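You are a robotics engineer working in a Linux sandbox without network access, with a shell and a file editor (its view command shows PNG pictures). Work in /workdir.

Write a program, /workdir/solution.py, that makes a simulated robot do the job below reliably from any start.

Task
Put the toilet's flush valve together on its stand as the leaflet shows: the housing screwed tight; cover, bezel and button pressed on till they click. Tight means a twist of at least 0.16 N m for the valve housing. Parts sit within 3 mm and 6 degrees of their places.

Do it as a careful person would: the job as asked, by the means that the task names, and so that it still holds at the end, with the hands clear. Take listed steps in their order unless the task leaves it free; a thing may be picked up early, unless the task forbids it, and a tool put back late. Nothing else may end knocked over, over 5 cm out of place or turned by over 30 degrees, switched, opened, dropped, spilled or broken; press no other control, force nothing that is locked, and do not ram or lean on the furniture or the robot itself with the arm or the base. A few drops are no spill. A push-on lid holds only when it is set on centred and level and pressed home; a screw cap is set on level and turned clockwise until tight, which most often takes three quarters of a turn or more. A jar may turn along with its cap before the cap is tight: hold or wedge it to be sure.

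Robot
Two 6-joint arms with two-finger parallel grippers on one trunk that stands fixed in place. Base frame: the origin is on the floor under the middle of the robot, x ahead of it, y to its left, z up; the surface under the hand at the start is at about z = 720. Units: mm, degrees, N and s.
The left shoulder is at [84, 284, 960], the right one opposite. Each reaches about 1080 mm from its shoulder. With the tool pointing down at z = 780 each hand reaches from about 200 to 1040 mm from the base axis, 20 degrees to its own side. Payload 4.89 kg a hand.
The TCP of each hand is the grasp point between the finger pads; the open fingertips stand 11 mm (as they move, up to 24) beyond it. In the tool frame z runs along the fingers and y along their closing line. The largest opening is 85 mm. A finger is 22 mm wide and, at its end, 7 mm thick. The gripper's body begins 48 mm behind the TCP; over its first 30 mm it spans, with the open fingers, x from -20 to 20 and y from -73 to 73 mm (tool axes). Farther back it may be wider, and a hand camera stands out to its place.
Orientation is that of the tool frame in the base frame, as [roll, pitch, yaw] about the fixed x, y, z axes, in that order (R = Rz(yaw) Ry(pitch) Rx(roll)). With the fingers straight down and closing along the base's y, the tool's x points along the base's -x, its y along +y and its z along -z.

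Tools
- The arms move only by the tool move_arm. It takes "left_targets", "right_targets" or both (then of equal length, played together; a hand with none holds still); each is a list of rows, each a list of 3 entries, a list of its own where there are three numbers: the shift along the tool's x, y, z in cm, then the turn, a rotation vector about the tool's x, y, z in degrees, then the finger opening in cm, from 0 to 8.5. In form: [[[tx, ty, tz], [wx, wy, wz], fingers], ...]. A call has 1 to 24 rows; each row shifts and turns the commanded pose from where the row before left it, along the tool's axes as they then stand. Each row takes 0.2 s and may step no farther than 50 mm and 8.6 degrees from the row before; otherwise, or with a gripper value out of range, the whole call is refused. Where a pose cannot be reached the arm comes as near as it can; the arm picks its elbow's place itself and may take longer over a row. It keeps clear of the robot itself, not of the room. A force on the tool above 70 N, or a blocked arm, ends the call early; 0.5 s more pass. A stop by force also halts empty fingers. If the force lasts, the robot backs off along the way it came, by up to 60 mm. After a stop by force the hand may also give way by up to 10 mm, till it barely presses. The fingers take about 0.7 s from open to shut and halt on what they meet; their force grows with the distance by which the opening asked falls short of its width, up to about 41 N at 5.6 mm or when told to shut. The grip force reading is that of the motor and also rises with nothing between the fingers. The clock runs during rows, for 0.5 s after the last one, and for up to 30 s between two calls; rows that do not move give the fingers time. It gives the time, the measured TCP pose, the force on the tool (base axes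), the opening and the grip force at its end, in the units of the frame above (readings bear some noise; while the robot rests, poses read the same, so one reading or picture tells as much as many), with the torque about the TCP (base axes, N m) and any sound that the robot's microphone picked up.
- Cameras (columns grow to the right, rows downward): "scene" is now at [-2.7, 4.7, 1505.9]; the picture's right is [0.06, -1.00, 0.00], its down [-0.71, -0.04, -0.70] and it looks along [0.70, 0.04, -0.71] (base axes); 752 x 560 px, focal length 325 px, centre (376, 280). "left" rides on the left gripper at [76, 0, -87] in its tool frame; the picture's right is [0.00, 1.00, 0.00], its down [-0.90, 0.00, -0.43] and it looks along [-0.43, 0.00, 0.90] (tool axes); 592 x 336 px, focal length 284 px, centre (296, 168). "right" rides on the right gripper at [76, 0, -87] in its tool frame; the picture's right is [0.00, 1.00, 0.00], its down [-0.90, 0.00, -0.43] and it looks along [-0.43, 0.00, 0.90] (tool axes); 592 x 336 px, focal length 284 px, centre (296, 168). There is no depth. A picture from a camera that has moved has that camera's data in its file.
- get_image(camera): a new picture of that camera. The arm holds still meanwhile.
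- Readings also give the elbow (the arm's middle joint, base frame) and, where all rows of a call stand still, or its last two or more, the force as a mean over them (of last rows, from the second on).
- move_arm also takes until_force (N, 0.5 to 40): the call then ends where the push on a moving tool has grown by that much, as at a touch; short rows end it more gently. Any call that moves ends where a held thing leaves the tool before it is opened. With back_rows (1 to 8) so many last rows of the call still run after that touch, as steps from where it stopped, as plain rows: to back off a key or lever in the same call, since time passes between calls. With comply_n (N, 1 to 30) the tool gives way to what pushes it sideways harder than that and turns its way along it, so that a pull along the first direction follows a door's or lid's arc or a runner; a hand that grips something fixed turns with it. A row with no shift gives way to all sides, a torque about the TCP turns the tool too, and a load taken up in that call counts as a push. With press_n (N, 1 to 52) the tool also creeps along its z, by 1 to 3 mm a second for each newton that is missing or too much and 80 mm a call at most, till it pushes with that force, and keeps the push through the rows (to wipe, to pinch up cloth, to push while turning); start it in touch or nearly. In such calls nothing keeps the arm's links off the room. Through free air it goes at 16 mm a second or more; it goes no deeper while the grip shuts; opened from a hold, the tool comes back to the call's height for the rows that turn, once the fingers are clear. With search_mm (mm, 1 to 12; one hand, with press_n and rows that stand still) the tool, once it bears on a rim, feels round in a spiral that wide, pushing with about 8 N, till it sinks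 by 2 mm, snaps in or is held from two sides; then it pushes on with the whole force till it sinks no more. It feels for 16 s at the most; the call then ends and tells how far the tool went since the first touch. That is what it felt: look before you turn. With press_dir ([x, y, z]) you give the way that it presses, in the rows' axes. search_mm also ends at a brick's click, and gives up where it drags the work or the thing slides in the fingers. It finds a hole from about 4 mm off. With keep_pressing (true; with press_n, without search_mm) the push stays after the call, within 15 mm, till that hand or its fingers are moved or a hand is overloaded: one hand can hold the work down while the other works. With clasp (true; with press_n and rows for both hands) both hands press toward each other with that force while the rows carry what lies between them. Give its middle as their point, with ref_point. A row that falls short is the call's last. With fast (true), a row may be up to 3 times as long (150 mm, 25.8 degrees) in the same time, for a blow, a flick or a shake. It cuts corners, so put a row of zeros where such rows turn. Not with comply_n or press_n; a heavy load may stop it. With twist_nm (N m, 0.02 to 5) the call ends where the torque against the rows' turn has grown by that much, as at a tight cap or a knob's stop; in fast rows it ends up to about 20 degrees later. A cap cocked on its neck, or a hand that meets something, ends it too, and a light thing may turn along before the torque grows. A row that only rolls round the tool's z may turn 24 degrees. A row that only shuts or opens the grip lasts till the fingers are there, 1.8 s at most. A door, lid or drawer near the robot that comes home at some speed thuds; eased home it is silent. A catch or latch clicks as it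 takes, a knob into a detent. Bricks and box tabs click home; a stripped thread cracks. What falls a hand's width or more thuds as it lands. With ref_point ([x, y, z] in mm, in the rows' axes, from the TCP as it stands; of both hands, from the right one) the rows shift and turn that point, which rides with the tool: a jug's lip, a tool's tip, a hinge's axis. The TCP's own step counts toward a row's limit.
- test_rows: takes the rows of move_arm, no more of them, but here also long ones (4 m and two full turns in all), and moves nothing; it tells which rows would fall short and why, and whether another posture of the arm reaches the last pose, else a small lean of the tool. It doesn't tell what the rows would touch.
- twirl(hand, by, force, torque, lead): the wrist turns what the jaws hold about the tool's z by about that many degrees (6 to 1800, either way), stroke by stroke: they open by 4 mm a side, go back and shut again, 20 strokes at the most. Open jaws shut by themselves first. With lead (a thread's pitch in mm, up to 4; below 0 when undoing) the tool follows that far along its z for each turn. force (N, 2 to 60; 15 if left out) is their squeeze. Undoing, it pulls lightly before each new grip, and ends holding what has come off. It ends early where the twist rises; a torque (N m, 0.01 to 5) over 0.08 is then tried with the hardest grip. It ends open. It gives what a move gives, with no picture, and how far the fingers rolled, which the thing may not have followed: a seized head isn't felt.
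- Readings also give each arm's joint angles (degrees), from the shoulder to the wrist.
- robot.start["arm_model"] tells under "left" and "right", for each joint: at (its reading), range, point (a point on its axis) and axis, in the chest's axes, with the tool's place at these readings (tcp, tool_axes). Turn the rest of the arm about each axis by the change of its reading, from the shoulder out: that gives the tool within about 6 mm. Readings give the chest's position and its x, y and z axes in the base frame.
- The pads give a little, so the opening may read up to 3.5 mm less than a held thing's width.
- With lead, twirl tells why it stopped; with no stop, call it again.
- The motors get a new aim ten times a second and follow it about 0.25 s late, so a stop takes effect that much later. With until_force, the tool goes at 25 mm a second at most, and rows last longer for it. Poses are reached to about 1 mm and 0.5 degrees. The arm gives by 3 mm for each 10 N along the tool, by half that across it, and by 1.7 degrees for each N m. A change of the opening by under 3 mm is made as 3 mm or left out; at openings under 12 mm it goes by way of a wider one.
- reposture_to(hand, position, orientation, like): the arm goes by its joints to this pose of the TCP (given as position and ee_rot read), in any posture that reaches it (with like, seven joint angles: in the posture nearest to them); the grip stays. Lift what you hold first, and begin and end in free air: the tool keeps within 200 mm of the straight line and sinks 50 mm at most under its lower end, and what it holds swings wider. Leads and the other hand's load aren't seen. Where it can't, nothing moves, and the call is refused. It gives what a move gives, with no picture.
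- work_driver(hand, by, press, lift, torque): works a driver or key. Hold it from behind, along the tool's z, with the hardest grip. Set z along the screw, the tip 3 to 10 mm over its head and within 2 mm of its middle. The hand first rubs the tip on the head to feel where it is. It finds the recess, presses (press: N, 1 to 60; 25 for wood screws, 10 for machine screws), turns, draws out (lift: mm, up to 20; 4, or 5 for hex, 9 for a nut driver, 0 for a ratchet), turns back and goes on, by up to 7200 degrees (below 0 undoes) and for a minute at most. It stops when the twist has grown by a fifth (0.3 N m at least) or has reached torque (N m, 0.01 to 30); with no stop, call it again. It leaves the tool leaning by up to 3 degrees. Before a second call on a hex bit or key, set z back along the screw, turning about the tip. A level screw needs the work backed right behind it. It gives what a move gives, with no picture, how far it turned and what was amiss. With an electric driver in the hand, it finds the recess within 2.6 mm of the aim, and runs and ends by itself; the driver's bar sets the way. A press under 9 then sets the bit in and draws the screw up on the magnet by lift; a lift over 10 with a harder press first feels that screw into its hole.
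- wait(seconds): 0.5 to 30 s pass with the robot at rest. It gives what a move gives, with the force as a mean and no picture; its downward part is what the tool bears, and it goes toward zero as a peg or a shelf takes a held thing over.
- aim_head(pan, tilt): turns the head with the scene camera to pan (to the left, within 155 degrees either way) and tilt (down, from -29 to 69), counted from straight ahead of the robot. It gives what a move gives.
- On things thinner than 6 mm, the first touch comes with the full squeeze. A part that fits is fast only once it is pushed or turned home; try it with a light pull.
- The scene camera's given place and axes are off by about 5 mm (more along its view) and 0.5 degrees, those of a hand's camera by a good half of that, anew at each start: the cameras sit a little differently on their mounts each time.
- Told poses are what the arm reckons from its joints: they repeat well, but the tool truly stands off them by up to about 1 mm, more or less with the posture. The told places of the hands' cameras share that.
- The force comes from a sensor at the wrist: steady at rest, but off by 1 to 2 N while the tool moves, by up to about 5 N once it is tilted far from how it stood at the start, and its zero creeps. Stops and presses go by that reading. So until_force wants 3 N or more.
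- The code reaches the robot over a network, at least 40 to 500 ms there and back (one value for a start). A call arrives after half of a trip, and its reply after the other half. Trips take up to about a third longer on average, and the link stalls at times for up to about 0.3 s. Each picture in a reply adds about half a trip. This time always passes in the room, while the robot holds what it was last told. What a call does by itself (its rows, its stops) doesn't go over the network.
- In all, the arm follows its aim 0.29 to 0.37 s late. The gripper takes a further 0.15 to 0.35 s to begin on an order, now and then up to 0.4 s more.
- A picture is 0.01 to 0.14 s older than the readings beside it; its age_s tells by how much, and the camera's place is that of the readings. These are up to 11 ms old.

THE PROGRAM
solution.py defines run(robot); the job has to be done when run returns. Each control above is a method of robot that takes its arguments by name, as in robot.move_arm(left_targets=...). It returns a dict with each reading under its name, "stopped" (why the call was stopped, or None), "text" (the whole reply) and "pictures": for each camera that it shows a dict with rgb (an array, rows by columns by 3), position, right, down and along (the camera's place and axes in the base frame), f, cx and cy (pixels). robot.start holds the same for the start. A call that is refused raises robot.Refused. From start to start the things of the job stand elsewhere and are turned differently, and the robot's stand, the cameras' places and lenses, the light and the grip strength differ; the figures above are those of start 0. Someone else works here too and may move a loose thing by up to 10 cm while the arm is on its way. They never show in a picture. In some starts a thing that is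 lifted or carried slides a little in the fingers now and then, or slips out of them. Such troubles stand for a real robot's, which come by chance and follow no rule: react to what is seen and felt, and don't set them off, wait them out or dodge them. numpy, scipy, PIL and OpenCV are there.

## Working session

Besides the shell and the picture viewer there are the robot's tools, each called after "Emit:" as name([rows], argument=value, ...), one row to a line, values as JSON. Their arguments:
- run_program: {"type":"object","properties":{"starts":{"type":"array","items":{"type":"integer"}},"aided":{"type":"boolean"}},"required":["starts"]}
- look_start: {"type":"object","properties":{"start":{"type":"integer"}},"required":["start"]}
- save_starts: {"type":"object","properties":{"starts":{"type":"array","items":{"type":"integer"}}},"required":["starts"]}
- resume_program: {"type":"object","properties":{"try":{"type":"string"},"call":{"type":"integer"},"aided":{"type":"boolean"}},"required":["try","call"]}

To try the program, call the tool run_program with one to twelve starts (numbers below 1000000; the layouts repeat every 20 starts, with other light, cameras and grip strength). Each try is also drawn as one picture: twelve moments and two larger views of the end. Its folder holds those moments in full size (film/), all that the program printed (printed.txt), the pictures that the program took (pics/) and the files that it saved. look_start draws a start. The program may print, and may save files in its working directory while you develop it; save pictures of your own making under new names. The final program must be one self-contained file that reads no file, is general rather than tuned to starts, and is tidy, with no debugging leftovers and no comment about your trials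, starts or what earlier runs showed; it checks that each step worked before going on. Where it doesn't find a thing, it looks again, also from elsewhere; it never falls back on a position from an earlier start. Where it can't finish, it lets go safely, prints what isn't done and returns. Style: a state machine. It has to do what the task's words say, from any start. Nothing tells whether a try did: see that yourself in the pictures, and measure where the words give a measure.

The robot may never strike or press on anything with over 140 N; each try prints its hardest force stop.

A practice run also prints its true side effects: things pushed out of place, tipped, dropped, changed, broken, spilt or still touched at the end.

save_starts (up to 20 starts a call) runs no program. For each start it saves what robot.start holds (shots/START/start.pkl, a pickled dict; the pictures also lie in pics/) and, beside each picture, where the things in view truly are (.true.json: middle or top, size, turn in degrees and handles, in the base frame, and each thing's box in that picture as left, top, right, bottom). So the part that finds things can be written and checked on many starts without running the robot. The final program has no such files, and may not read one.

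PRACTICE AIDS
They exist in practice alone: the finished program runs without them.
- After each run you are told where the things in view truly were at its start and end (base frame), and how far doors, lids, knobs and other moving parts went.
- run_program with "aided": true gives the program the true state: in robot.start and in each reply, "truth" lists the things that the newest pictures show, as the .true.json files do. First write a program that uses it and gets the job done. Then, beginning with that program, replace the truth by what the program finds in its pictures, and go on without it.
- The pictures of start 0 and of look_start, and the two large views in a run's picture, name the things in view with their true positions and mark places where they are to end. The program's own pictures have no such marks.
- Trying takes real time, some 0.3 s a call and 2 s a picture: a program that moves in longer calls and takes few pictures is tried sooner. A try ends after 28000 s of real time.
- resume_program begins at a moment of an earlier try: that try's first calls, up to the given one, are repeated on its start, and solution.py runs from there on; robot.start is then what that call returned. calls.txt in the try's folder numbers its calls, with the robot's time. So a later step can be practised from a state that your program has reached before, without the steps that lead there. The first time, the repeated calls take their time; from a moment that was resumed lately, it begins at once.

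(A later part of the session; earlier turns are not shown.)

```bash
cd /workdir; cat src/d_hand.py
```

```text
# ------------------------------------------------------------------------------------------- hands

WIDE = 85.0
TRAVEL = TABLE + 215.0      # height of the TCP of an empty hand on its way
STILL = (np.zeros(3), np.zeros(3))
GRIPPER_BODY = np.array([[(-20, -73, -78), (20, 73, -48)], [(-45, -45, -250), (45, 45, -78)],
                         [(0, -26, -130), (104, 26, -66)]], float)


class Mishap(Exception):
    """A move did not end as planned."""


def clear_of(width):
    """The opening at which the fingers pass by a thing."""
    return width + min(20.0, 0.6 * width)


def room(tool, opening, points):
    """The least distance between points and the gripper on its way along its fingers to a pose."""
    boxes = np.concatenate([finger_boxes(opening), GRIPPER_BODY])
    low, high = boxes.min(1), boxes.max(1)
    low[:, 2] = -300
    local = tool.inner(points)[:, None]
    outside = np.maximum(low - local, local - high)
    return (np.linalg.norm(np.maximum(outside, 0), axis=2) + np.minimum(outside.max(2), 0)).min()


def roomiest(tools, opening, things, margin=6.0):
    """The first of the tool's poses that keeps a margin from the things (shape, pose), else the best."""
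    if not things:
        return tools[0]
    points = np.vstack([pose.outer(shape.hull) for shape, pose in things])
    return max(tools, key=lambda tool: min(room(tool, opening, points), margin))


class Hand:
    """One arm with its gripper and its camera."""

    def __init__(self, robot, side):
        self.robot, self.side = robot, side
        self.outward = 1 if side == "left" else -1
        self.shoulder = np.array([84.0, 284.0 * self.outward])
        self.reply = robot.start
        self.opening = WIDE
        self.mount = np.zeros(6)
        self.clicked = False

    def reading(self, name):
        return np.array(self.reply[f"{self.side}_{name}"], float)

    @property
    def pose(self):
        return Pose(self.reading("position"),
                    Rotation.from_euler("xyz", self.reading("ee_rot"), degrees=True).as_matrix())

    @property
    def yaw(self):
        return yaw_and_lean(self.pose.R)[0]

    @property
    def holding(self):
        return self.reading("width") > self.opening + 2.5

    def view(self, reply):
        return View(reply["pictures"][self.side], self.pose, float(self.reading("width")), self.mount)

    def look(self):
        return self.view(self.robot.get_image(camera=self.side))

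    def play(self, steps, **options):
        """Plays steps, each a shift and a turn in the tool's axes. Tells whether they were stopped."""
        rows = [[(shift / 10).tolist(), twist.tolist(), self.opening / 10] for shift, twist in steps]
        for first in range(0, len(rows), 24):
            self.reply = self.robot.move_arm(**{f"{self.side}_targets": rows[first:first + 24]}, **options)
            self.clicked |= any(sound in str(self.reply.get("heard")) for sound in ("snap", "click"))
            if self.reply["stopped"]:
                return True
        return False

    def steps_through(self, goals, stride=45.0):
        """Steps on straight lines from the present pose through the goals."""
        steps, here = [], self.pose
        for goal in goals:
            (yaw, lean), (last_yaw, last_lean) = yaw_and_lean(here.R), yaw_and_lean(goal.R)
            way, R = goal.place - here.place, here.R
            count = math.ceil(max(np.linalg.norm(way) / stride, 1e-6,
                                  math.hypot(last_yaw - yaw, np.linalg.norm(last_lean - lean)) / 7.0))
            for share in np.arange(1, count + 1) / count:
                after = attitude(yaw + share * (last_yaw - yaw), lean + share * (last_lean - lean))
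                steps.append((way @ R / count, turn_of(R.T @ after)))
                R = after
            here = goal
        return steps

    def move(self, *goals, stride=45.0, within=3.0):
        """Moves through free air and comes to rest at the last goal."""
        for way in (goals, goals[-1:], goals[-1:]):
            if self.play(self.steps_through(way, stride) + [STILL]):
                raise Mishap(self.reply["stopped"])
            if np.linalg.norm(self.reading("ft_force")) > 12:
                raise Mishap(f"the {self.side} hand has met something")
            miss = np.linalg.norm(self.pose.place - goals[-1].place)
            if not within < miss < 30:
                break
        if miss > max(within, 4.0):
            raise Mishap(f"the {self.side} hand cannot reach {goals[-1].place.round()}")

    def travel(self, goal, height=TRAVEL, within=3.0):
        """Goes up to a height, across, and from there to the goal."""
        here = self.pose
        way = [Pose(at_height(here.place, height), here.R)] if here.place[2] < height - 3 else []
        if goal.place[2] < height - 3:
            way.append(Pose(at_height(goal.place, height), goal.R))
        self.move(*way, goal, within=within)

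    def feel(self, shift, force=6.0):
        """Goes slowly by a shift, or until it touches something. Tells whether it did."""
        return self.play(self.steps_through([self.pose.shifted(shift)], 3.0), until_force=force)

    def set_opening(self, opening):
        if opening != self.opening:
            self.opening = opening
            self.play([STILL] * 2)

    def roll(self, angle, stride, rise=0.0, **options):
        """Draws back by rise and turns about the fingers' axis, clockwise. Tells whether it was stopped."""
        count = max(math.ceil(abs(angle) / stride), 1)
        back = [(-UP * rise, np.zeros(3))] if rise else []
        return self.play(back + [(np.zeros(3), UP * angle / count)] * count + [STILL], **options)

    def ease_off(self):
        """Takes back the push that a pressing call has left behind."""
        for _ in range(3):
            push = self.reading("ft_force")[2]
            if push > 4:
                self.play([(-UP * (0.55 * push + 1.0), np.zeros(3)), STILL])

    def rise(self):
        """Goes straight up to the height for travelling, and there points the fingers down."""
        self.travel(Pose(at_height(self.pose.place, max(TRAVEL, self.pose.place[2])), attitude(self.yaw)), within=10)

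    def park(self):
        goal = Pose([520, 460 * self.outward, TRAVEL + 25], FINGERS_DOWN)
        if gap(self.pose.place, goal.place) > 10:
            self.travel(goal, within=10)
```

```bash
cd /workdir; head -c 29000 src/e_job.py
```

```text
# ----------------------------------------------------------------------------------------- the job

class State(Enum):
    SURVEY = auto()         # find the stand
    CALIBRATE = auto()      # measure on the stand how the hands' cameras sit
    SEEK = auto()           # look over the bench for the next part
    SIGHT = auto()          # measure from close by a part that stands as it was laid out
    EXAMINE = auto()        # measure from three sides a part that may lie anyhow
    GRIP = auto()
    SET_DOWN = auto()       # put a badly held part on the bench, for a better grip
    CARRY = auto()          # bring it over the stand and line it up
    INSERT = auto()
    SCREW = auto()
    RELEASE = auto()
    CHECK = auto()          # see that it sits in its place
    PRESS = auto()
    ADVANCE = auto()        # go on to the leaflet's next step
    RECOVER = auto()        # after a move that was stopped or fell short
    GIVE_UP = auto()
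    CLEAR = auto()          # take the hands away
    END = auto()


MOST_VISITS = 30            # to one state for one part
SURE = 0.55                 # merits
LIKELY = 0.42
TIGHT = 0.25                # twist at the wrist, with a margin for friction over the 0.16 that is asked
ASKEW = 30.0                # up to this tilt a part is taken from its top
NUDGES = ((0, 0), (0, 0), (1.3, 0), (-1.3, 0), (0, 1.3), (0, -1.3))


class Job:
    def __init__(self, robot):
        self.robot = robot
        self.hands = [Hand(robot, "right"), Hand(robot, "left")]
        self.hand = None            # the hand at work
        self.calibrated = []
        self.stand = None
        self.bench = None           # where the stand was first seen, between the boards and before the leaflet
        self.fitted = 0             # how many of the leaflet's parts are home
        self.loose = {}             # where the others were last seen
        self.begin_part()

    def begin_part(self):
        self.counts = Counter()
        self.strayed = False        # it may no longer stand upright where it was laid out
        self.outlooks = []          # places from which the bench is still to be searched
        self.leads = []             # each a list of places where its middle may be
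        self.refuted = []           # places where it only seemed to be
        self.tried = []             # the tool's poses in grips that failed
        self.width = None           # of the present grip
        self.hold = None            # its pose in the tool's frame
        self.screwed = False

    def run(self):
        state = State.SURVEY
        while state is not State.END:
            self.counts[state] += 1
            if self.counts[state] > MOST_VISITS:
                state = {State.GIVE_UP: State.CLEAR, State.CLEAR: State.END}.get(state, State.GIVE_UP)
                continue
            try:
                state = getattr(self, state.name.lower())()
            except (Mishap, ValueError, self.robot.Refused) as trouble:
                print(f"{state.name.lower()}: {trouble}")
                state = state if state in (State.GIVE_UP, State.CLEAR) else State.RECOVER
        missing = [part.name for part in LEAFLET[self.fitted:]]
        print("Not done: " + ", ".join(missing) if missing else "The flush valve is put together.")

    # What is known of the bench

    @property
    def part(self):
        return LEAFLET[self.fitted]

    def in_place(self, foot, stand=None):
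        """The pose of a part on the stand's axis with its foot at a height."""
        stand = stand or self.stand
        return Pose(at_height(stand.place, foot), stand.R)

    def assembly(self, stand=None):
        return [(part.shape, self.in_place(part.home, stand)) for part in LEAFLET[:self.fitted]]

    def held(self):
        return [(self.part.shape, self.hand.pose @ self.hold)] if self.hold else []

    def others(self):
        return [(part.shape, pose) for part, pose in self.loose.items() if part is not self.part]

    def obstacles(self):
        return [(STAND, self.stand), *self.assembly(), *self.others()]

    def skyline(self, start, end, margin):
        """The height of the highest thing within a margin of a way."""
        line = np.linspace(start, end, 25)
        return max([BOARD + 20] + [shape.span(pose)[1] for shape, pose in self.obstacles()
                                   if min(gap(place, pose.place) for place in line) < margin + shape.radius])

    def entry(self):
        """The height at which the foot of a part is still clear of the valve."""
        return max(shape.span(pose)[1] for shape, pose in [(STAND, self.stand), *self.assembly()]) + 8

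    def sits(self, pose):
        """Whether the present part is in its place at a pose, or lacks only the screwing or the pressing."""
        highest = self.part.home if self.screwed else self.part.touch
        return (gap(pose.place, self.stand.place) < 2.8 and pose.tilt < 5
                and self.part.home - 5 < pose.place[2] < highest + 3.5)

    def plausible(self, view, part, middle):
        """Whether a find is neither one of the leaflet's drawings nor known to be false."""
        beyond = middle[0] - self.bench[0]
        return not (beyond > 200 or (beyond > 130 and view.on_paper(part.shape, middle))
                    or (part is self.part and any(gap(middle, place) < 15 for place in self.refuted)))

    def possible(self, pose, slack):
        """Whether the present part is, at a pose, neither sunk into the bench nor inside the valve."""
        shape = self.part.shape
        middle = pose.outer(shape.middle)
        inside = (gap(middle, self.stand.place) < SEAT.shape.radius + min(shape.radius, shape.height / 2) - 4
                  and middle[2] < self.part.home - 5)
        return not inside and shape.span(pose)[0] > TABLE - slack

    def on_the_stand(self):
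        """The lead for a part that may have landed on the valve."""
        lowest, half = self.part.touch, self.part.shape.height / 2
        return [at_height(self.stand.place, foot + half) for foot in np.arange(lowest, max(self.entry(), lowest + 1), 18)]

    # Looking

    def use(self, hand):
        for other in self.hands:
            if other is not hand:
                other.park()
        self.hand = hand

    def use_hand_for(self, place):
        """Takes the hand that best reaches both a place and the stand, without crossing far to the other side."""
        def stretch(hand):
            return max(gap(hand.shoulder, place), gap(hand.shoulder, self.stand.place)) - 40 * (hand is self.hand)

        self.use(min([hand for hand in self.hands if place[1] * hand.outward > -190], key=stretch))

    def look_from(self, place, height=TRAVEL, yaw=0.0):
        """A picture from above a place, or from as near it as the arm gets."""
        hand = self.hand
        place = hand.shoulder + (place[:2] - hand.shoulder) * min(1.0, 830 / gap(hand.shoulder, place))
        far = gap(hand.pose.place, place) > 60
        hand.travel(Pose(at_height(place, height), attitude(yaw)), max(height, TRAVEL * far), within=10)
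        return hand.look()

    def spot_stand(self, view, reach=130, screens=(), socket=False):
        """Looks for the stand round its last place, and for its socket if asked. Tells whether it was found."""
        shape = STAND if socket else STAND_RIM
        spread = ON_A_LEVEL if self.hand in self.calibrated else UPRIGHT
        finds = scan(view, shape, yawed(shape, self.stand.place), reach, spread, self.held())
        for guess in [pose for pose, _ in finds[:1] if socket] + [self.stand] + [pose for pose, _ in finds]:
            hiding = [*self.assembly(guess), *self.held(), *screens]
            pose, merit = fit([view], shape, fit([view], shape, guess, spread, hiding)[0], spread, hiding)
            if merit > SURE:
                self.stand = Pose(at_height(pose.place, TABLE), pose.R if socket else self.stand.R)
                return True
        return False

    def find_stand(self):
        """Looks for the stand from high up and from several places. Gives the picture that shows it."""
        for shift in ((20, 0), (-80, 0), (70, 0), (-40, 120), (-40, -120)):
            view = self.look_from(self.stand.place[:2] + shift, TRAVEL + 40)
            if self.spot_stand(view, 200, socket=not self.fitted):
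                return view
        raise Mishap("the stand is not to be seen")

    def take_stock(self, view):
        """Notes the loose parts that a picture shows upright. Gives their poses."""
        self.spot_stand(view, socket=not self.fitted)
        things = self.assembly()
        finds = [(merit, part, pose) for part in LEAFLET[self.fitted:] for pose, merit in
                 scan(view, part.shape, yawed(part.shape, at_height(view.eye, part.stored)), 380, UPRIGHT, count=4)]
        seen = {}
        for merit, part, pose in sorted(finds, key=lambda find: -find[0]):
            needed = SURE if part in self.loose else LIKELY
            taken = any(gap(pose.place, other.place) < 0.8 * (part.shape.radius + shape.radius) for shape, other in things)
            if merit < needed or part in seen or taken or not self.plausible(view, part, pose.outer(part.shape.middle)):
                continue
            if view.merit(part.shape, pose, [(STAND, self.stand), *things]) > LIKELY:
                seen[part] = pose
                things.append((part.shape, pose))
        self.loose.update(seen)
        return seen

    def strays_in(self, view):
        """Leads for the present part that a picture gives, whichever way it may lie."""
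        shape, finds = self.part.shape, []
        patches = view.patches(shape, self.assembly() + self.others())
        for place in [place for place in patches if self.plausible(view, self.part, place)][:3]:
            finds += [(merit, pose.outer(shape.middle))
                      for pose, merit in scan_tumbled([view], shape, [place], self.obstacles())
                      if merit > SURE and self.possible(pose, 20)][:1]
        return [[at_height(middle, z) for z in sorted({max(middle[2], TABLE), patches[0][2]})]
                for _, middle in sorted(finds, key=lambda find: -find[0]) if self.plausible(view, self.part, middle)]

    def regard_hold(self, view):
        """Measures how the held part sits in the fingers. Tells whether the picture shows it there."""
        shape, expected = self.part.shape, view.tool @ self.hold
        pads = view.tool.outer(UP * (tip_reach(view.opening) - 8))
        guesses = [expected.turned(view.tool.R[:, 1] * tilt, pads).shifted(view.tool.R @ (across, 0, along))
                   for tilt in (0, -9, 9, -18, 18) for across in (0, -3, 3) for along in (0, 4)]
        pose, merit = fit([view], shape, expected, IN_THE_JAWS)
        if merit < 0.85:
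            rough = sorted(guesses[1:], key=lambda guess: -view.scores(shape, guess.R, guess.place[None])[0])
            for guess in rough[:4]:
                other, other_merit = fit([view], shape, guess, IN_THE_JAWS)
                if other_merit > merit + 0.05:
                    pose, merit = other, other_merit
        if merit > LIKELY:
            self.hold = view.tool.inverse() @ pose
        return merit > LIKELY

    # Planning

    def grips_from_the_top(self, pose):
        """The tool's poses that take the present part from its top, the straight and the high ones first."""
        part, ranked = self.part, []
        for lean, yaw, side in product((0, 20, -20, 35, -35), (0, 20, -20, 40, -40, 60, -60, 85, -85, 110, -110), (1, -1)):
            R = attitude(yaw, arc(UP, pose.axis)) @ turn([0, lean, 0])
            tips = pose.outer(UP * max(part.tip, 0.22 * abs(lean))) + side * part.off_centre * R[:, 1]
            if R[2, 2] < -0.8 and (part.off_centre or side == 1):
                lower_tip = tips[2] - abs(R[2, 1]) * part.width
                ranked.append(((abs(lean), -round(lower_tip / 4)), Pose(tips - tip_reach(part.width) * R[:, 2], R)))
        return [tool for _, tool in sorted(ranked, key=lambda entry: entry[0])]

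    def grips_crosswise(self, pose, width):
        """The tool's poses that take a fallen part by its waist, those first that right it the most."""
        waist, floor, ranked = pose.outer(UP * self.part.waist), self.part.shape.span(pose)[0], []
        for yaw, sway in product(sorted(range(-125, 126, 5), key=abs), (0, 9, -9, 18, -18)):
            swayed = attitude(yaw) @ turn([sway, 0, 0])
            for lean in (35, 0, -30) if abs(swayed[:, 1] @ pose.axis) < 0.06 else ():
                R = swayed @ turn([0, -lean, 0])
                tips = waist + 8 * R[:, 2]
                tips[2] = max(tips[2], floor + 2.5 + 11 * abs(R[2, 0]) + (clear_of(width) / 2 + 7) * abs(R[2, 1]))
                if not sway or (tips - waist) @ R[:, 2] > 0:
                    righting = round(3 * R @ (-0.25, 0, 1) @ pose.axis, 1)
                    ranked.append(((abs(sway), righting), Pose(tips - tip_reach(width) * R[:, 2], R)))
        return [tool for _, tool in sorted(ranked, key=lambda entry: entry[0])]

    def choose_grip(self, pose):
        """Sets the grip's width. Gives the tool's pose for it and the one from which the fingers set out."""
        part = self.part
        fallen = pose.tilt > (2 * ASKEW if part.off_centre else ASKEW)
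        self.width = 2 * part.shape.radius if fallen and part.off_centre else part.width
        tools = self.grips_crosswise(pose, self.width) if fallen else self.grips_from_the_top(pose)
        untried = [tool for tool in tools if not any(
            gap(tool.place, other.place) < 20 and np.linalg.norm(turn_of(tool.R.T @ other.R)) < 28 for other in self.tried)]
        opening = clear_of(self.width)
        tool = roomiest(untried or tools, opening, self.obstacles())
        top = max(self.skyline(pose.place, pose.place, 62), part.shape.span(pose)[1]) + 12 + 50 * abs(tool.R[2, 1])
        return tool, tool.shifted(tool.axis * ((top - tool.place[2]) / tool.axis[2] - tip_reach(opening)))

    def tool_for(self, foot, yaw=0.0):
        """The tool's pose that puts the held part upright on the stand's axis, its foot at a height."""
        R = attitude(yaw, arc(attitude(yaw) @ self.hold.axis, UP))
        if self.part.shape.nuts:
            R = turn(((self.stand.yaw - Pose(UP, R @ self.hold.R).yaw + 30) % 60 - 30) * UP) @ R
        return Pose(at_height(self.stand.place, foot) - R @ self.hold.place, R)

    def tool_for_the_bench(self):
        """The tool's pose that rests the held part before the boards, as nearly upright as the hand allows."""
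        shape, yaw = self.part.shape, math.copysign(90, self.hand.yaw)
        flat = attitude(yaw)
        attitudes = [attitude(yaw, arc(flat @ self.hold.axis, axis)) for axis in (UP, flat[:, 0], -flat[:, 0], -UP)]
        R = next((R for R in attitudes if R[2, 2] < -0.4 and R[2, 0] > -0.6), flat)
        resting = Pose(np.zeros(3), R) @ self.hold
        foot = np.r_[resting.outer(shape.middle)[:2], shape.span(resting)[0]]
        tools = [Pose(self.bench + (-175, y * self.hand.outward, 0) - foot, R) for y in (120, 40, 200, -40)]
        return roomiest(tools, WIDE, self.obstacles(), 35.0)

    # The states

    def survey(self):
        def views():
            if self.counts[State.SURVEY] == 1:
                yield from (hand.view(self.robot.start) for hand in self.hands)
            for x, y in ((600, -80), (600, 120), (450, -200), (450, 200), (740, -200), (740, 200)):
                self.use(self.hands[y > 0])
                yield self.look_from(np.array([x, y]), TRAVEL + 80)

        for view in views():
            for pose, merit in scan(view, STAND, yawed(STAND, at_height(view.eye, TABLE)), 420, UPRIGHT)[:1]:
                if merit > SURE:
                    self.stand = Pose(at_height(pose.place, TABLE), pose.R)
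                    self.bench = self.stand.place
                    return State.CALIBRATE
        return State.GIVE_UP

    def calibrate(self):
        hand = self.hands[len(self.calibrated)]
        self.use(hand)
        views = [self.find_stand()]
        rough = self.stand
        views += [self.look_from(rough.place, TABLE + 75, yaw) for yaw in (60, 0, -60)]
        edges = [view.outline(STAND, rough)[:2] for view in views]

        def placed(x):
            return rough.turned(x[2] * UP, rough.place).shifted([x[0], x[1], 0])

        def outlines(x):
            pose = placed(x)
            for view in views:
                view.remount(x[3:])
            return [(view, pose.outer(points), tangents @ pose.R.T) for view, (points, tangents) in zip(views, edges)]

        x = settle(outlines, (5, 5, 5, 3, 3, 6, 0.5, 0.5, 0.5), 12)
        outlines(x)
        if min(view.merit(STAND, placed(x)) for view in views) < SURE:
            return State.CALIBRATE
        self.stand, hand.mount = placed(x), x[3:]
        self.calibrated.append(hand)
        self.take_stock(views[0])
        return State.SEEK if len(self.calibrated) == len(self.hands) else State.CALIBRATE

    def seek(self):
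        last = self.loose.pop(self.part, None)
        if last or not self.outlooks:
            centre = last.place[:2] - (15, 0) if last else self.bench[:2]
            grid = [self.bench[:2] + (x, y) for x in (-260, -140, -20, 100) for y in (0, 200, -200, 400, -400)]
            self.outlooks = [centre] + sorted(grid, key=lambda place: gap(place, centre))
        while self.outlooks:
            place = self.outlooks.pop(0)
            self.use_hand_for(place)
            view = self.look_from(place)
            pose = self.take_stock(view).get(self.part)
            if pose and not self.strayed:
                return State.SIGHT if last and gap(pose.place, last.place) < 12 else State.SEEK
            if self.strayed:
                self.loose.pop(self.part, None)
                self.leads = self.strays_in(view) or ([[pose.outer(self.part.shape.middle)]] if pose else [])
                if self.leads:
                    return State.EXAMINE
        self.counts["rounds"] += 1
        self.strayed, self.refuted, self.leads = True, [], [self.on_the_stand()]
        return State.EXAMINE if self.counts["rounds"] < 3 else State.GIVE_UP

    def sight(self):
        part, hand, pose = self.part, self.hand, self.loose[self.part]
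        hand.set_opening(WIDE)
        hand.travel(self.choose_grip(pose)[1], hand.pose.place[2])
        view = hand.look()
        guesses = [Pose(at_height(pose.place, level), pose.R) for level in sorted({TABLE, BOARD, part.stored})]
        finds = scan(view, part.shape, guesses, 14, UPRIGHT, self.obstacles())
        if not finds or finds[0][1] < LIKELY:
            self.counts["doubts"] += 1
            self.strayed = self.counts["doubts"] > 1
            return State.SEEK
        pose = finds[0][0]
        level = min(guesses, key=lambda guess: abs(guess.place[2] - pose.place[2])).place[2]
        if abs(level - pose.place[2]) < 3:
            ray = pose.outer(part.shape.middle) - view.eye
            pose, _ = fit([view], part.shape, pose.shifted(ray * (level - pose.place[2]) / ray[2]), ON_A_LEVEL,
                          self.obstacles())
        self.loose[part] = pose
        return State.GRIP

    def examine(self):
        part, shape, middles = self.part, self.part.shape, self.leads.pop(0)
        place = middles[-1]
        self.use_hand_for(place)
        self.hand.opening = WIDE
        height = max(self.skyline(place, place, 110), place[2] + max(shape.radius, shape.height / 2)) + 45
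        views = [self.look_from(place, height, yaw) for yaw in (0, 65, -65)]
        finds = [find for find in scan_tumbled(views, shape, middles, self.obstacles()) if self.possible(find[0], 5)]
        if not finds or finds[0][1] < SURE:
            self.refuted.append(place)
            return State.EXAMINE if self.leads else State.SEEK
        pose = finds[0][0]
        if part.reversible and pose.tilt > 90:
            pose = flipped(shape, pose)
        self.loose[part], self.leads = pose, []
        return self.next_step() if self.sits(pose) else State.GRIP

    def grip(self):
        part, hand, pose = self.part, self.hand, self.loose[self.part]
        tool, hover = self.choose_grip(pose)
        self.tried.append(tool)
        hand.opening = clear_of(self.width)
        turning = np.linalg.norm(turn_of(hand.pose.R.T @ hover.R)) > 10
        hand.travel(hover, max(TRAVEL if turning else hand.pose.place[2], hover.place[2]), within=0.9)
        if hand.feel(tool.place - hand.pose.place) and (tool.place - hand.pose.place) @ tool.axis > 2:
            hand.move(hover, stride=20)
            return State.SEEK
        hand.set_opening(self.width - 7)
        self.hold = hand.pose.inverse() @ pose
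        if hand.holding and hand.reading("width") < self.width + 8 and self.regard_hold(hand.look()):
            self.tried, self.screwed = [], False
            for either in self.hands:
                either.clicked = False
            return State.CARRY if self.hold.tilt > 168 else State.SET_DOWN
        self.let_go(hover)
        return State.SEEK

    def let_go(self, retreat=None):
        """Opens the fingers and draws them back to a pose, if one is given."""
        self.hand.set_opening(clear_of(self.width))
        self.hold = None
        self.hand.ease_off()
        if retreat:
            self.hand.move(retreat, stride=20)

    def set_down(self):
        hand, shape = self.hand, self.part.shape
        tool = self.tool_for_the_bench()
        hanging = np.linalg.norm(self.hold.outer(shape.hull), axis=1).max()
        height = self.skyline(hand.pose.place, tool.place, 110) + 40 + hanging
        hand.travel(tool.shifted(20 * UP), max(height, tool.place[2] + 40))
        if not hand.holding:
            return State.RECOVER
        hand.feel(-26 * UP, 4.0)
        middle = (hand.pose @ self.hold).outer(shape.middle)
        self.let_go(hand.pose.shifted(-70 * hand.pose.axis))
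        hand.rise()
        self.strayed, self.leads = True, [[middle]]
        self.loose[self.part] = Pose(middle)
        return State.EXAMINE

    def carry(self):
        hand, entry = self.hand, self.entry()
        yaws = (0, 60, -60) if self.part.shape.nuts else (0, 30, -30, 60, -60)
        seated = roomiest([self.tool_for(self.part.touch, yaw) for yaw in yaws], clear_of(self.width), self.others())
        yaw = yaw_and_lean(seated.R)[0]
        goal = self.tool_for(entry + 4, yaw)
        goal.place[2] = max(goal.place[2], TABLE + 125)
        height = max(self.skyline(hand.pose.place, goal.place, 70) + 15 + self.tool_for(0).place[2], goal.place[2])
        if gap(hand.pose.place, goal.place) < 10:
            height = goal.place[2]
        hand.travel(goal, height)
        view = hand.look()
        if not (hand.holding and self.regard_hold(view)):
            return State.RECOVER
        if self.hold.tilt < 168:
            return State.SET_DOWN
        before = self.stand
        if not self.spot_stand(view) or (not self.fitted and gap(before.place, self.stand.place) > 5):
            self.find_stand()
            return State.CARRY
        if gap(before.place, self.stand.place) > 5 or gap(self.tool_for(entry, yaw).place, goal.place) > 5:
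            return State.CARRY
        nudge = NUDGES[self.counts[State.INSERT] % len(NUDGES)]
        hand.move(self.tool_for(entry - 3, yaw).shifted([*nudge, 0]), within=0.9)
        return State.INSERT

    def insert(self):
        hand, part, start = self.hand, self.part, self.hand.pose

        def excess():
            return (hand.pose @ self.hold).place[2] - part.touch

        touched = hand.feel(-UP * (excess() + 6))
        if touched and part.shape.nuts and 2.5 < excess() < 9 and hand.holding:
            hand.play([STILL] * 8, press_n=14, comply_n=1)
        if not hand.holding:
            return State.RECOVER
        if touched and -5 < excess() < 2.5:
            return State.SCREW if part.finish == "screw" else State.RELEASE
        hand.move(start, stride=10)
        return State.CARRY if self.counts[State.INSERT] % 5 else State.SET_DOWN

    def screw(self):
        hand = self.hand
        grip = Pose(at_height(self.stand.place, TABLE + 112.5), attitude(110))
        self.width, self.hold = self.part.width, None
        turned = twist = 0.0
        for _ in range(5):
            hand.set_opening(clear_of(self.width))
            hand.roll(hand.yaw - 110, 22, rise=8.0)
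            hand.move(grip, stride=20, within=0.9)
            hand.set_opening(0.0)
            if not self.width - 9 < hand.reading("width") < self.width + 3:
                return State.RELEASE
            idle = hand.reading("ft_torque")[2]
            while hand.yaw > -107:
                start = hand.yaw
                if turned < 380:
                    stopped = hand.roll(min(start + 110, 400 - turned), 15, press_n=8, twist_nm=0.2)
                else:
                    stopped = hand.roll(min(start + 110, np.clip((TIGHT + 0.06 - twist) / 0.012, 3, 20)), 7, press_n=8)
                turned = max(turned + start - hand.yaw, 380 * stopped)
                twist = hand.reading("ft_torque")[2] - idle
                if twist >= TIGHT:
                    self.screwed = True
                    print(f"{self.part.name}: tight at {twist:.2f} N m")
                    return State.RELEASE
        return State.RELEASE

    def release(self):
        hand = self.hand
        top = max(self.entry(), self.part.touch + self.part.shape.height + 8)
        self.let_go(Pose(at_height(hand.pose.place, top + 8 + tip_reach(clear_of(self.width))), hand.pose.R))
        return State.CHECK

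    def check(self):
        part = self.part
        self.hand.opening = WIDE
        view = self.look_from(self.stand.place + (20, 0, 0), max(self.entry(), part.touch + part.shape.height + 8) + 35)
        if not self.spot_stand(view, screens=[(part.shape, self.in_place(part.home))]):
            view = self.find_stand()
        pose, merit = fit([view], part.shape, self.in_place(part.home), NEARLY_UPRIGHT,
                          [(STAND, self.stand), *self.assembly()])
        if merit > SURE and self.sits(pose):
            return self.next_step()
        self.strayed, self.leads = True, [self.on_the_stand()]
        self.loose[part] = self.in_place(part.home)
        return State.EXAMINE

    def next_step(self):
        """What is left to do for a part that sits on the valve."""
        if self.part.finish == "screw" and not self.screwed:
            return State.SCREW
        return State.PRESS if self.part.finish == "click" else State.ADVANCE

    def press(self):
        part, hand = self.part, self.hand
        opening, bearing = part.press
        reach = tip_reach(opening)
        hand.opening = float(opening)
        hand.move(Pose(at_height(self.stand.place, max(self.entry(), part.touch + part.shape.height + 8) + reach),
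                       FINGERS_DOWN), stride=15, within=0.9)
        start = hand.pose
        touched = hand.feel(UP * (part.home + bearing + reach - 4 - start.place[2]), 4.0)
        clicked = False
        if touched and -4 < hand.pose.place[2] - reach - bearing - part.touch < 3:
            for force in (22, 36, 52, 52):
                if not clicked:
                    hand.play([STILL] * 5, press_n=force)
                    clicked = any(either.clicked for either in self.hands)
            hand.ease_off()
        hand.move(start)
        if clicked:
            print(f"{part.name}: clicked")
            return State.ADVANCE
        self.loose[part] = self.in_place(part.touch)
        return State.CHECK if self.counts[State.PRESS] % 3 else State.GRIP

    def advance(self):
        print(f"{self.part.name}: fitted")
        self.loose.pop(self.part, None)
        self.fitted += 1
        self.begin_part()
        return State.SEEK if self.fitted < len(LEAFLET) else State.CLEAR

    def recover(self):
        hand = self.hand
        if len(self.calibrated) < len(self.hands):
            return State.SURVEY
        hand.play([STILL] * 2)
        if self.hold and hand.holding:
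            return State.SET_DOWN if self.counts[State.RECOVER] % 2 == 0 or self.hold.tilt < 168 else State.CARRY
        if self.hold:
            print(f"{self.part.name}: slipped out of the fingers")
            self.strayed, self.loose[self.part] = True, Pose(at_height(hand.pose.place, TABLE))
        if self.width:
            self.let_go()
        hand.rise()
        return State.CHECK if self.counts[State.CARRY] and gap(hand.pose.place, self.stand.place) < 70 else State.SEEK

    def give_up(self):
        if self.hold and self.hand.holding:
            self.set_down()
        return State.CLEAR

    def clear(self):
        for hand in self.hands:
            hand.ease_off()
            hand.park()
        return State.END


def run(robot):
    Job(robot).run()
```

```bash
cd /workdir; cat dev/dbg.py; cat dev/x_drop.py; cat dev/lg.sh; cat dev/seq.py; cat dev/ed.py; ls runs/028_start24
```

```text
# ======================================================================= DEV ONLY
import pickle as _pk
np.set_printoptions(precision=2, suppress=True, linewidth=220)
_D = dict(n=0, job=None, state='', truth={})
def _log(*a):
    with open('log.txt', 'a') as f: print(*a, file=f)
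def _truth(r):
    T = r.get('truth')
    if not T: return {}
    T = T['things'] if isinstance(T, dict) else T
    T = {t['name']: t for t in T}; _D['truth'].update(T); return T
def _tr(T, name):
    t = T.get(name)
    return '' if not t else 'TRUE %s yaw %s tilt %s z %s' % (t['centre'], t.get('yaw'), t.get('tilt'), t.get('foot_top_z'))
_play = Hand.play
def _play2(self, steps, **o):
    r = _play(self, steps, **o); R = self.reply; J = _D['job']
    yaw, lean = yaw_and_lean(self.pose.R)
    _log('   %6.1f %s n%d w%.0f %s -> %s yaw %.1f lean %s F %s Tz %.2f w %.1f' % (R['time_s'], self.side[0], len(steps), self.opening, o or '', self.pose.place, yaw, lean[:2].round(1), self.reading('ft_force'), self.reading('ft_torque')[2], self.reading('width')),
         (R['stopped'] or '').split(';')[0][-45:], R.get('heard') or '', _tr(_truth(R), J.part.name) if J.fitted < 9 else '')
    return r
Hand.play = _play2
_view = Hand.view
def _view2(self, reply):
    v = _view(self, reply); J = _D['job']; T = _truth(reply)
    name = 'v%03d_%s_%s' % (_D['n'], _D['state'], J.part.name.split()[1] if J.fitted < 9 else 'end'); _D['n'] += 1
    P = dict(reply['pictures'][self.side]); P.update(tcp=self.pose.place, R=self.pose.R, width=float(self.reading('width')), mount=self.mount, side=self.side, truth=T, fitted=J.fitted,
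        stand=J.stand and (J.stand.place, J.stand.R), hold=J.hold and (J.hold.place, J.hold.R), loose={p.name: (q.place, q.R) for p, q in J.loose.items()})
    _pk.dump(P, open(name + '.pkl', 'wb'))
    _log('   PIC', name, _tr(T, J.part.name) if J.fitted < 9 else '', '| stand', _tr(T, 'valve stand')[:40]); return v
Hand.view = _view2
def _ps(p): return '%s tilt %.1f yaw %.1f' % (p.place, p.tilt, p.yaw)
_names = {id(p.shape): p.name for p in LEAFLET}; 
_fit = fit
def fit(view, shape, *a):
    r = _fit(view, shape, *a); _D.setdefault('fits', []).append((shape, r)); return r
def _wrap(name, state):
    f = getattr(Job, name)
    def g(self, *a, **k):
        _D['job'] = self; n0 = len(_D.setdefault('fits', []))
        if state:
            _D['fits'] = []; n0 = 0
            _D['state'] = name; _log(name.upper(), self.part.name if self.fitted < 9 else '')
        r = f(self, *a, **k)
        best = lambda sh: max([x for s, x in _D['fits'][n0:] if s is sh] or [(Pose([0, 0, 0]), 0)], key=lambda x: x[1])
        if name == 'spot_stand': _log('      stand', r, _ps(self.stand), '%.2f' % _D['fits'][-1][1][1])
        if name == 'regard_hold': _log('      hold', r, self.hold.place, 'axis', self.hold.axis, '%.2f' % best(self.part.shape)[1], 'world', _ps(self.hand.pose @ self.hold))
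        if name == 'take_stock': _log('      stock', '; '.join('%s %s %.2f' % (p.name.split()[1], q.place.round(0), a[0].merit(p.shape, q)) for p, q in r.items()))
        if name == 'check': b = best(self.part.shape); _log('      check', _ps(b[0]), '%.2f' % b[1])
        if name == 'sight' and self.part in self.loose: _log('      sighted at', _ps(self.loose[self.part]))
        if name == 'strays_in': _log('      strays', [l[-1].round() for l in r])
        if name == 'calibrate': _log('      mount', self.hand.mount.round(3).tolist(), _ps(self.stand))
        return r
    setattr(Job, name, g)
for _s in State:
    if _s is not State.END: _wrap(_s.name.lower(), True)
for _n in ('spot_stand', 'regard_hold', 'take_stock', 'strays_in'): _wrap(_n, False)
_st = scan_tumbled
def scan_tumbled(views, shape, middles, screens):
    r = _st(views, shape, middles, screens); out = []
    for p, m in r:
        if len(out) < 3 and not any(abs(p.tilt - q.tilt) < 8 and np.linalg.norm(p.place - q.place) < 6 for q, _ in out): out.append((p, m))
    _log('      tumbled', len(views), middles[-1].round(), ' | '.join('%s t%.0f %.2f' % (p.outer(shape.middle).round(1), p.tilt, m) for p, m in out)); return r

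import random as _rnd
_play3 = Hand.play
def _play_drop(self, steps, **o):
    J = _D['job']
    if _D['state'] == 'carry' and J.hold and self is J.hand:
        if 'plan' not in _D:
            r = _D['rnd'] = _rnd.Random(int(1000 * J.bench[0]))
            _D['plan'] = {p: r.choice(['mid', 'mid', 'late', 'late', 'over', 'low', 'low']) for p in LEAFLET}
            _log('PLAN', list(_D['plan'].values()))
        how, n = _D['plan'].get(J.part), len(steps)
        k = None
        if n > 4 and how == 'mid': k = _D['rnd'].randrange(0, max(n - 5, 1))
        if n > 4 and how == 'late': k = _D['rnd'].randrange(max(n - 6, 0), n - 3)
        if n > 4 and how == 'over': k = n - 2
        if n <= 4 and how == 'low': k = 0
        if k is not None:
            del _D['plan'][J.part]
            _log('DROP', J.part.name, how, k, n)
            rows = [[(s / 10).tolist(), t.tolist(), (self.opening if i < k else min(WIDE, J.width + 14)) / 10] for i, (s, t) in enumerate((list(steps) + [STILL] * 3)[:k + 4])]
            self.reply = self.robot.move_arm(**{f"{self.side}_targets": rows})
            _play3(self, [STILL] * 3)
            self.reply = dict(self.reply, stopped='forced drop')
            return True
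    return _play3(self, steps, **o)
Hand.play = _play_drop
#!/bin/bash
sed -e 's/| stand TRUE.*//' -e 's/lean \[[^]]*\] //' -e 's/  */ /g' -e 's/e on the tool changed by as much as was asked/TOUCH/' -e "s/{'until_force': /{uf/" -e 's/\.0\b//g' -e 's/Tz -\?0.0[012] //' $1/log.txt | cut -c1-${2:-190}
import sys,re
ab=dict(SURVEY='',CALIBRATE='',SEEK='k',SIGHT='s',EXAMINE='X',GRIP='G',SET_DOWN='D',CARRY='c',INSERT='I',SCREW='W',RELEASE='r',CHECK='?',PRESS='P',ADVANCE='',RECOVER='!',GIVE_UP='#',CLEAR='')
normal=re.compile(r'^k{1,3}sGcIW?r\?P?$')
for d in sys.argv[1:]:
    seq={}; info={}; part=None; mx=0; t=0
    for l in open(d+'/log.txt'):
        w=l.split()
        if not w: continue
        if w[0] in ab and len(w)>2: part=w[2]; seq[part]=seq.get(part,'')+ab[w[0]]
        if w[0]=='DROP': info[part]=w[3]
        m=re.search(r'PIC v\d+_(seek|check|examine).*?TRUE \[(.*?)\].*?tilt (\S+).*?stand TRUE \[(.*?)\]',l)
        if m and '!' in seq.get(part,'') and '@' not in info.get(part,''):
            c=eval(m[2]); s=eval(m[4]); info[part]=info.get(part,'')+'@(%d,%d,%d)t%s'%(c[0]-s[0],c[1]-s[1],c[2],m[3])
        m=re.match(r'\s+([\d.]+) [lr] n\d+ w\d+ (\{.*?\})? -> .* F \[(.*?)\]',l)
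        if m:
            t=float(m[1]); F=max(abs(float(x)) for x in m[3].split())
            if not m[2] and F>mx and seq.get(part,'x')[-1:] not in 'PWr': mx=F; wh=part+':'+seq.get(part,'')[-1:]
    print(d[5:],'%.0fs'%t,'maxF %.0f %s'%(mx,wh),'|',' | '.join('%s %s %s'%(p,info.get(p,''),q) for p,q in seq.items() if not normal.match(q)))
def sub(f,a,b):
    f='/workdir/src/'+{'a':'a_geo','b':'b_parts','c':'c_vis','d':'d_hand','e':'e_job'}[f]+'.py'
    s=open(f).read(); assert s.count(a)==1,(f,a,s.count(a)); open(f,'w').write(s.replace(a,b))
calls.txt
film
film.png
log.txt
pics
printed.txt
solution.py
v000_survey_seat.pkl
v001_calibrate_seat.pkl
v002_calibrate_seat.pkl
v003_calibrate_seat.pkl
v004_calibrate_seat.pkl
v005_calibrate_seat.pkl
v006_calibrate_seat.pkl
v007_calibrate_seat.pkl
v008_calibrate_seat.pkl
v009_seek_seat.pkl
v010_sight_seat.pkl
v011_grip_seat.pkl
v012_check_seat.pkl
v013_examine_seat.pkl
v014_examine_seat.pkl
v015_examine_seat.pkl
v016_seek_seat.pkl
v017_seek_seat.pkl
v018_seek_seat.pkl
v019_seek_seat.pkl
v020_seek_seat.pkl
v021_seek_seat.pkl
v022_seek_seat.pkl
v023_seek_seat.pkl
v024_examine_seat.pkl
v025_examine_seat.pkl
v026_examine_seat.pkl
v027_seek_seat.pkl
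v028_examine_seat.pkl
v029_examine_seat.pkl
v030_examine_seat.pkl
v031_seek_seat.pkl
v032_seek_seat.pkl
v033_seek_seat.pkl
v034_seek_seat.pkl
v035_seek_seat.pkl
v036_seek_seat.pkl
v037_seek_seat.pkl
v038_seek_seat.pkl
v039_seek_seat.pkl
v040_seek_seat.pkl
v041_seek_seat.pkl
v042_seek_seat.pkl
v043_examine_seat.pkl
v044_examine_seat.pkl
v045_examine_seat.pkl
v046_seek_seat.pkl
v047_seek_seat.pkl
v048_seek_seat.pkl
v049_seek_seat.pkl
v050_examine_seat.pkl
v051_examine_seat.pkl
v052_examine_seat.pkl
v053_seek_seat.pkl
v054_seek_seat.pkl
v055_seek_seat.pkl
v056_examine_seat.pkl
v057_examine_seat.pkl
v058_examine_seat.pkl
v059_seek_seat.pkl
v060_examine_seat.pkl
v061_examine_seat.pkl
v062_examine_seat.pkl
v063_seek_seat.pkl
v064_examine_seat.pkl
v065_examine_seat.pkl
v066_examine_seat.pkl
v067_seek_seat.pkl
v068_seek_seat.pkl
v069_seek_seat.pkl
v070_seek_seat.pkl
v071_seek_seat.pkl
v072_seek_seat.pkl
v073_seek_seat.pkl
v074_seek_seat.pkl
v075_seek_seat.pkl
v076_seek_seat.pkl
v077_seek_seat.pkl
v078_seek_seat.pkl
v079_examine_seat.pkl
v080_examine_seat.pkl
v081_examine_seat.pkl
v082_seek_seat.pkl
v083_seek_seat.pkl
v084_seek_seat.pkl
v085_seek_seat.pkl
v086_seek_seat.pkl
v087_seek_seat.pkl
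v088_seek_seat.pkl
v089_seek_seat.pkl
v090_examine_seat.pkl
v091_examine_seat.pkl
v092_examine_seat.pkl
v093_seek_seat.pkl
v094_examine_seat.pkl
v095_examine_seat.pkl
v096_examine_seat.pkl
v097_seek_seat.pkl
v098_seek_seat.pkl
v099_seek_seat.pkl
v100_seek_seat.pkl
v101_seek_seat.pkl
v102_seek_seat.pkl
v103_seek_seat.pkl
v104_seek_seat.pkl
v105_seek_seat.pkl
v106_seek_seat.pkl
v107_seek_seat.pkl
v108_seek_seat.pkl
```

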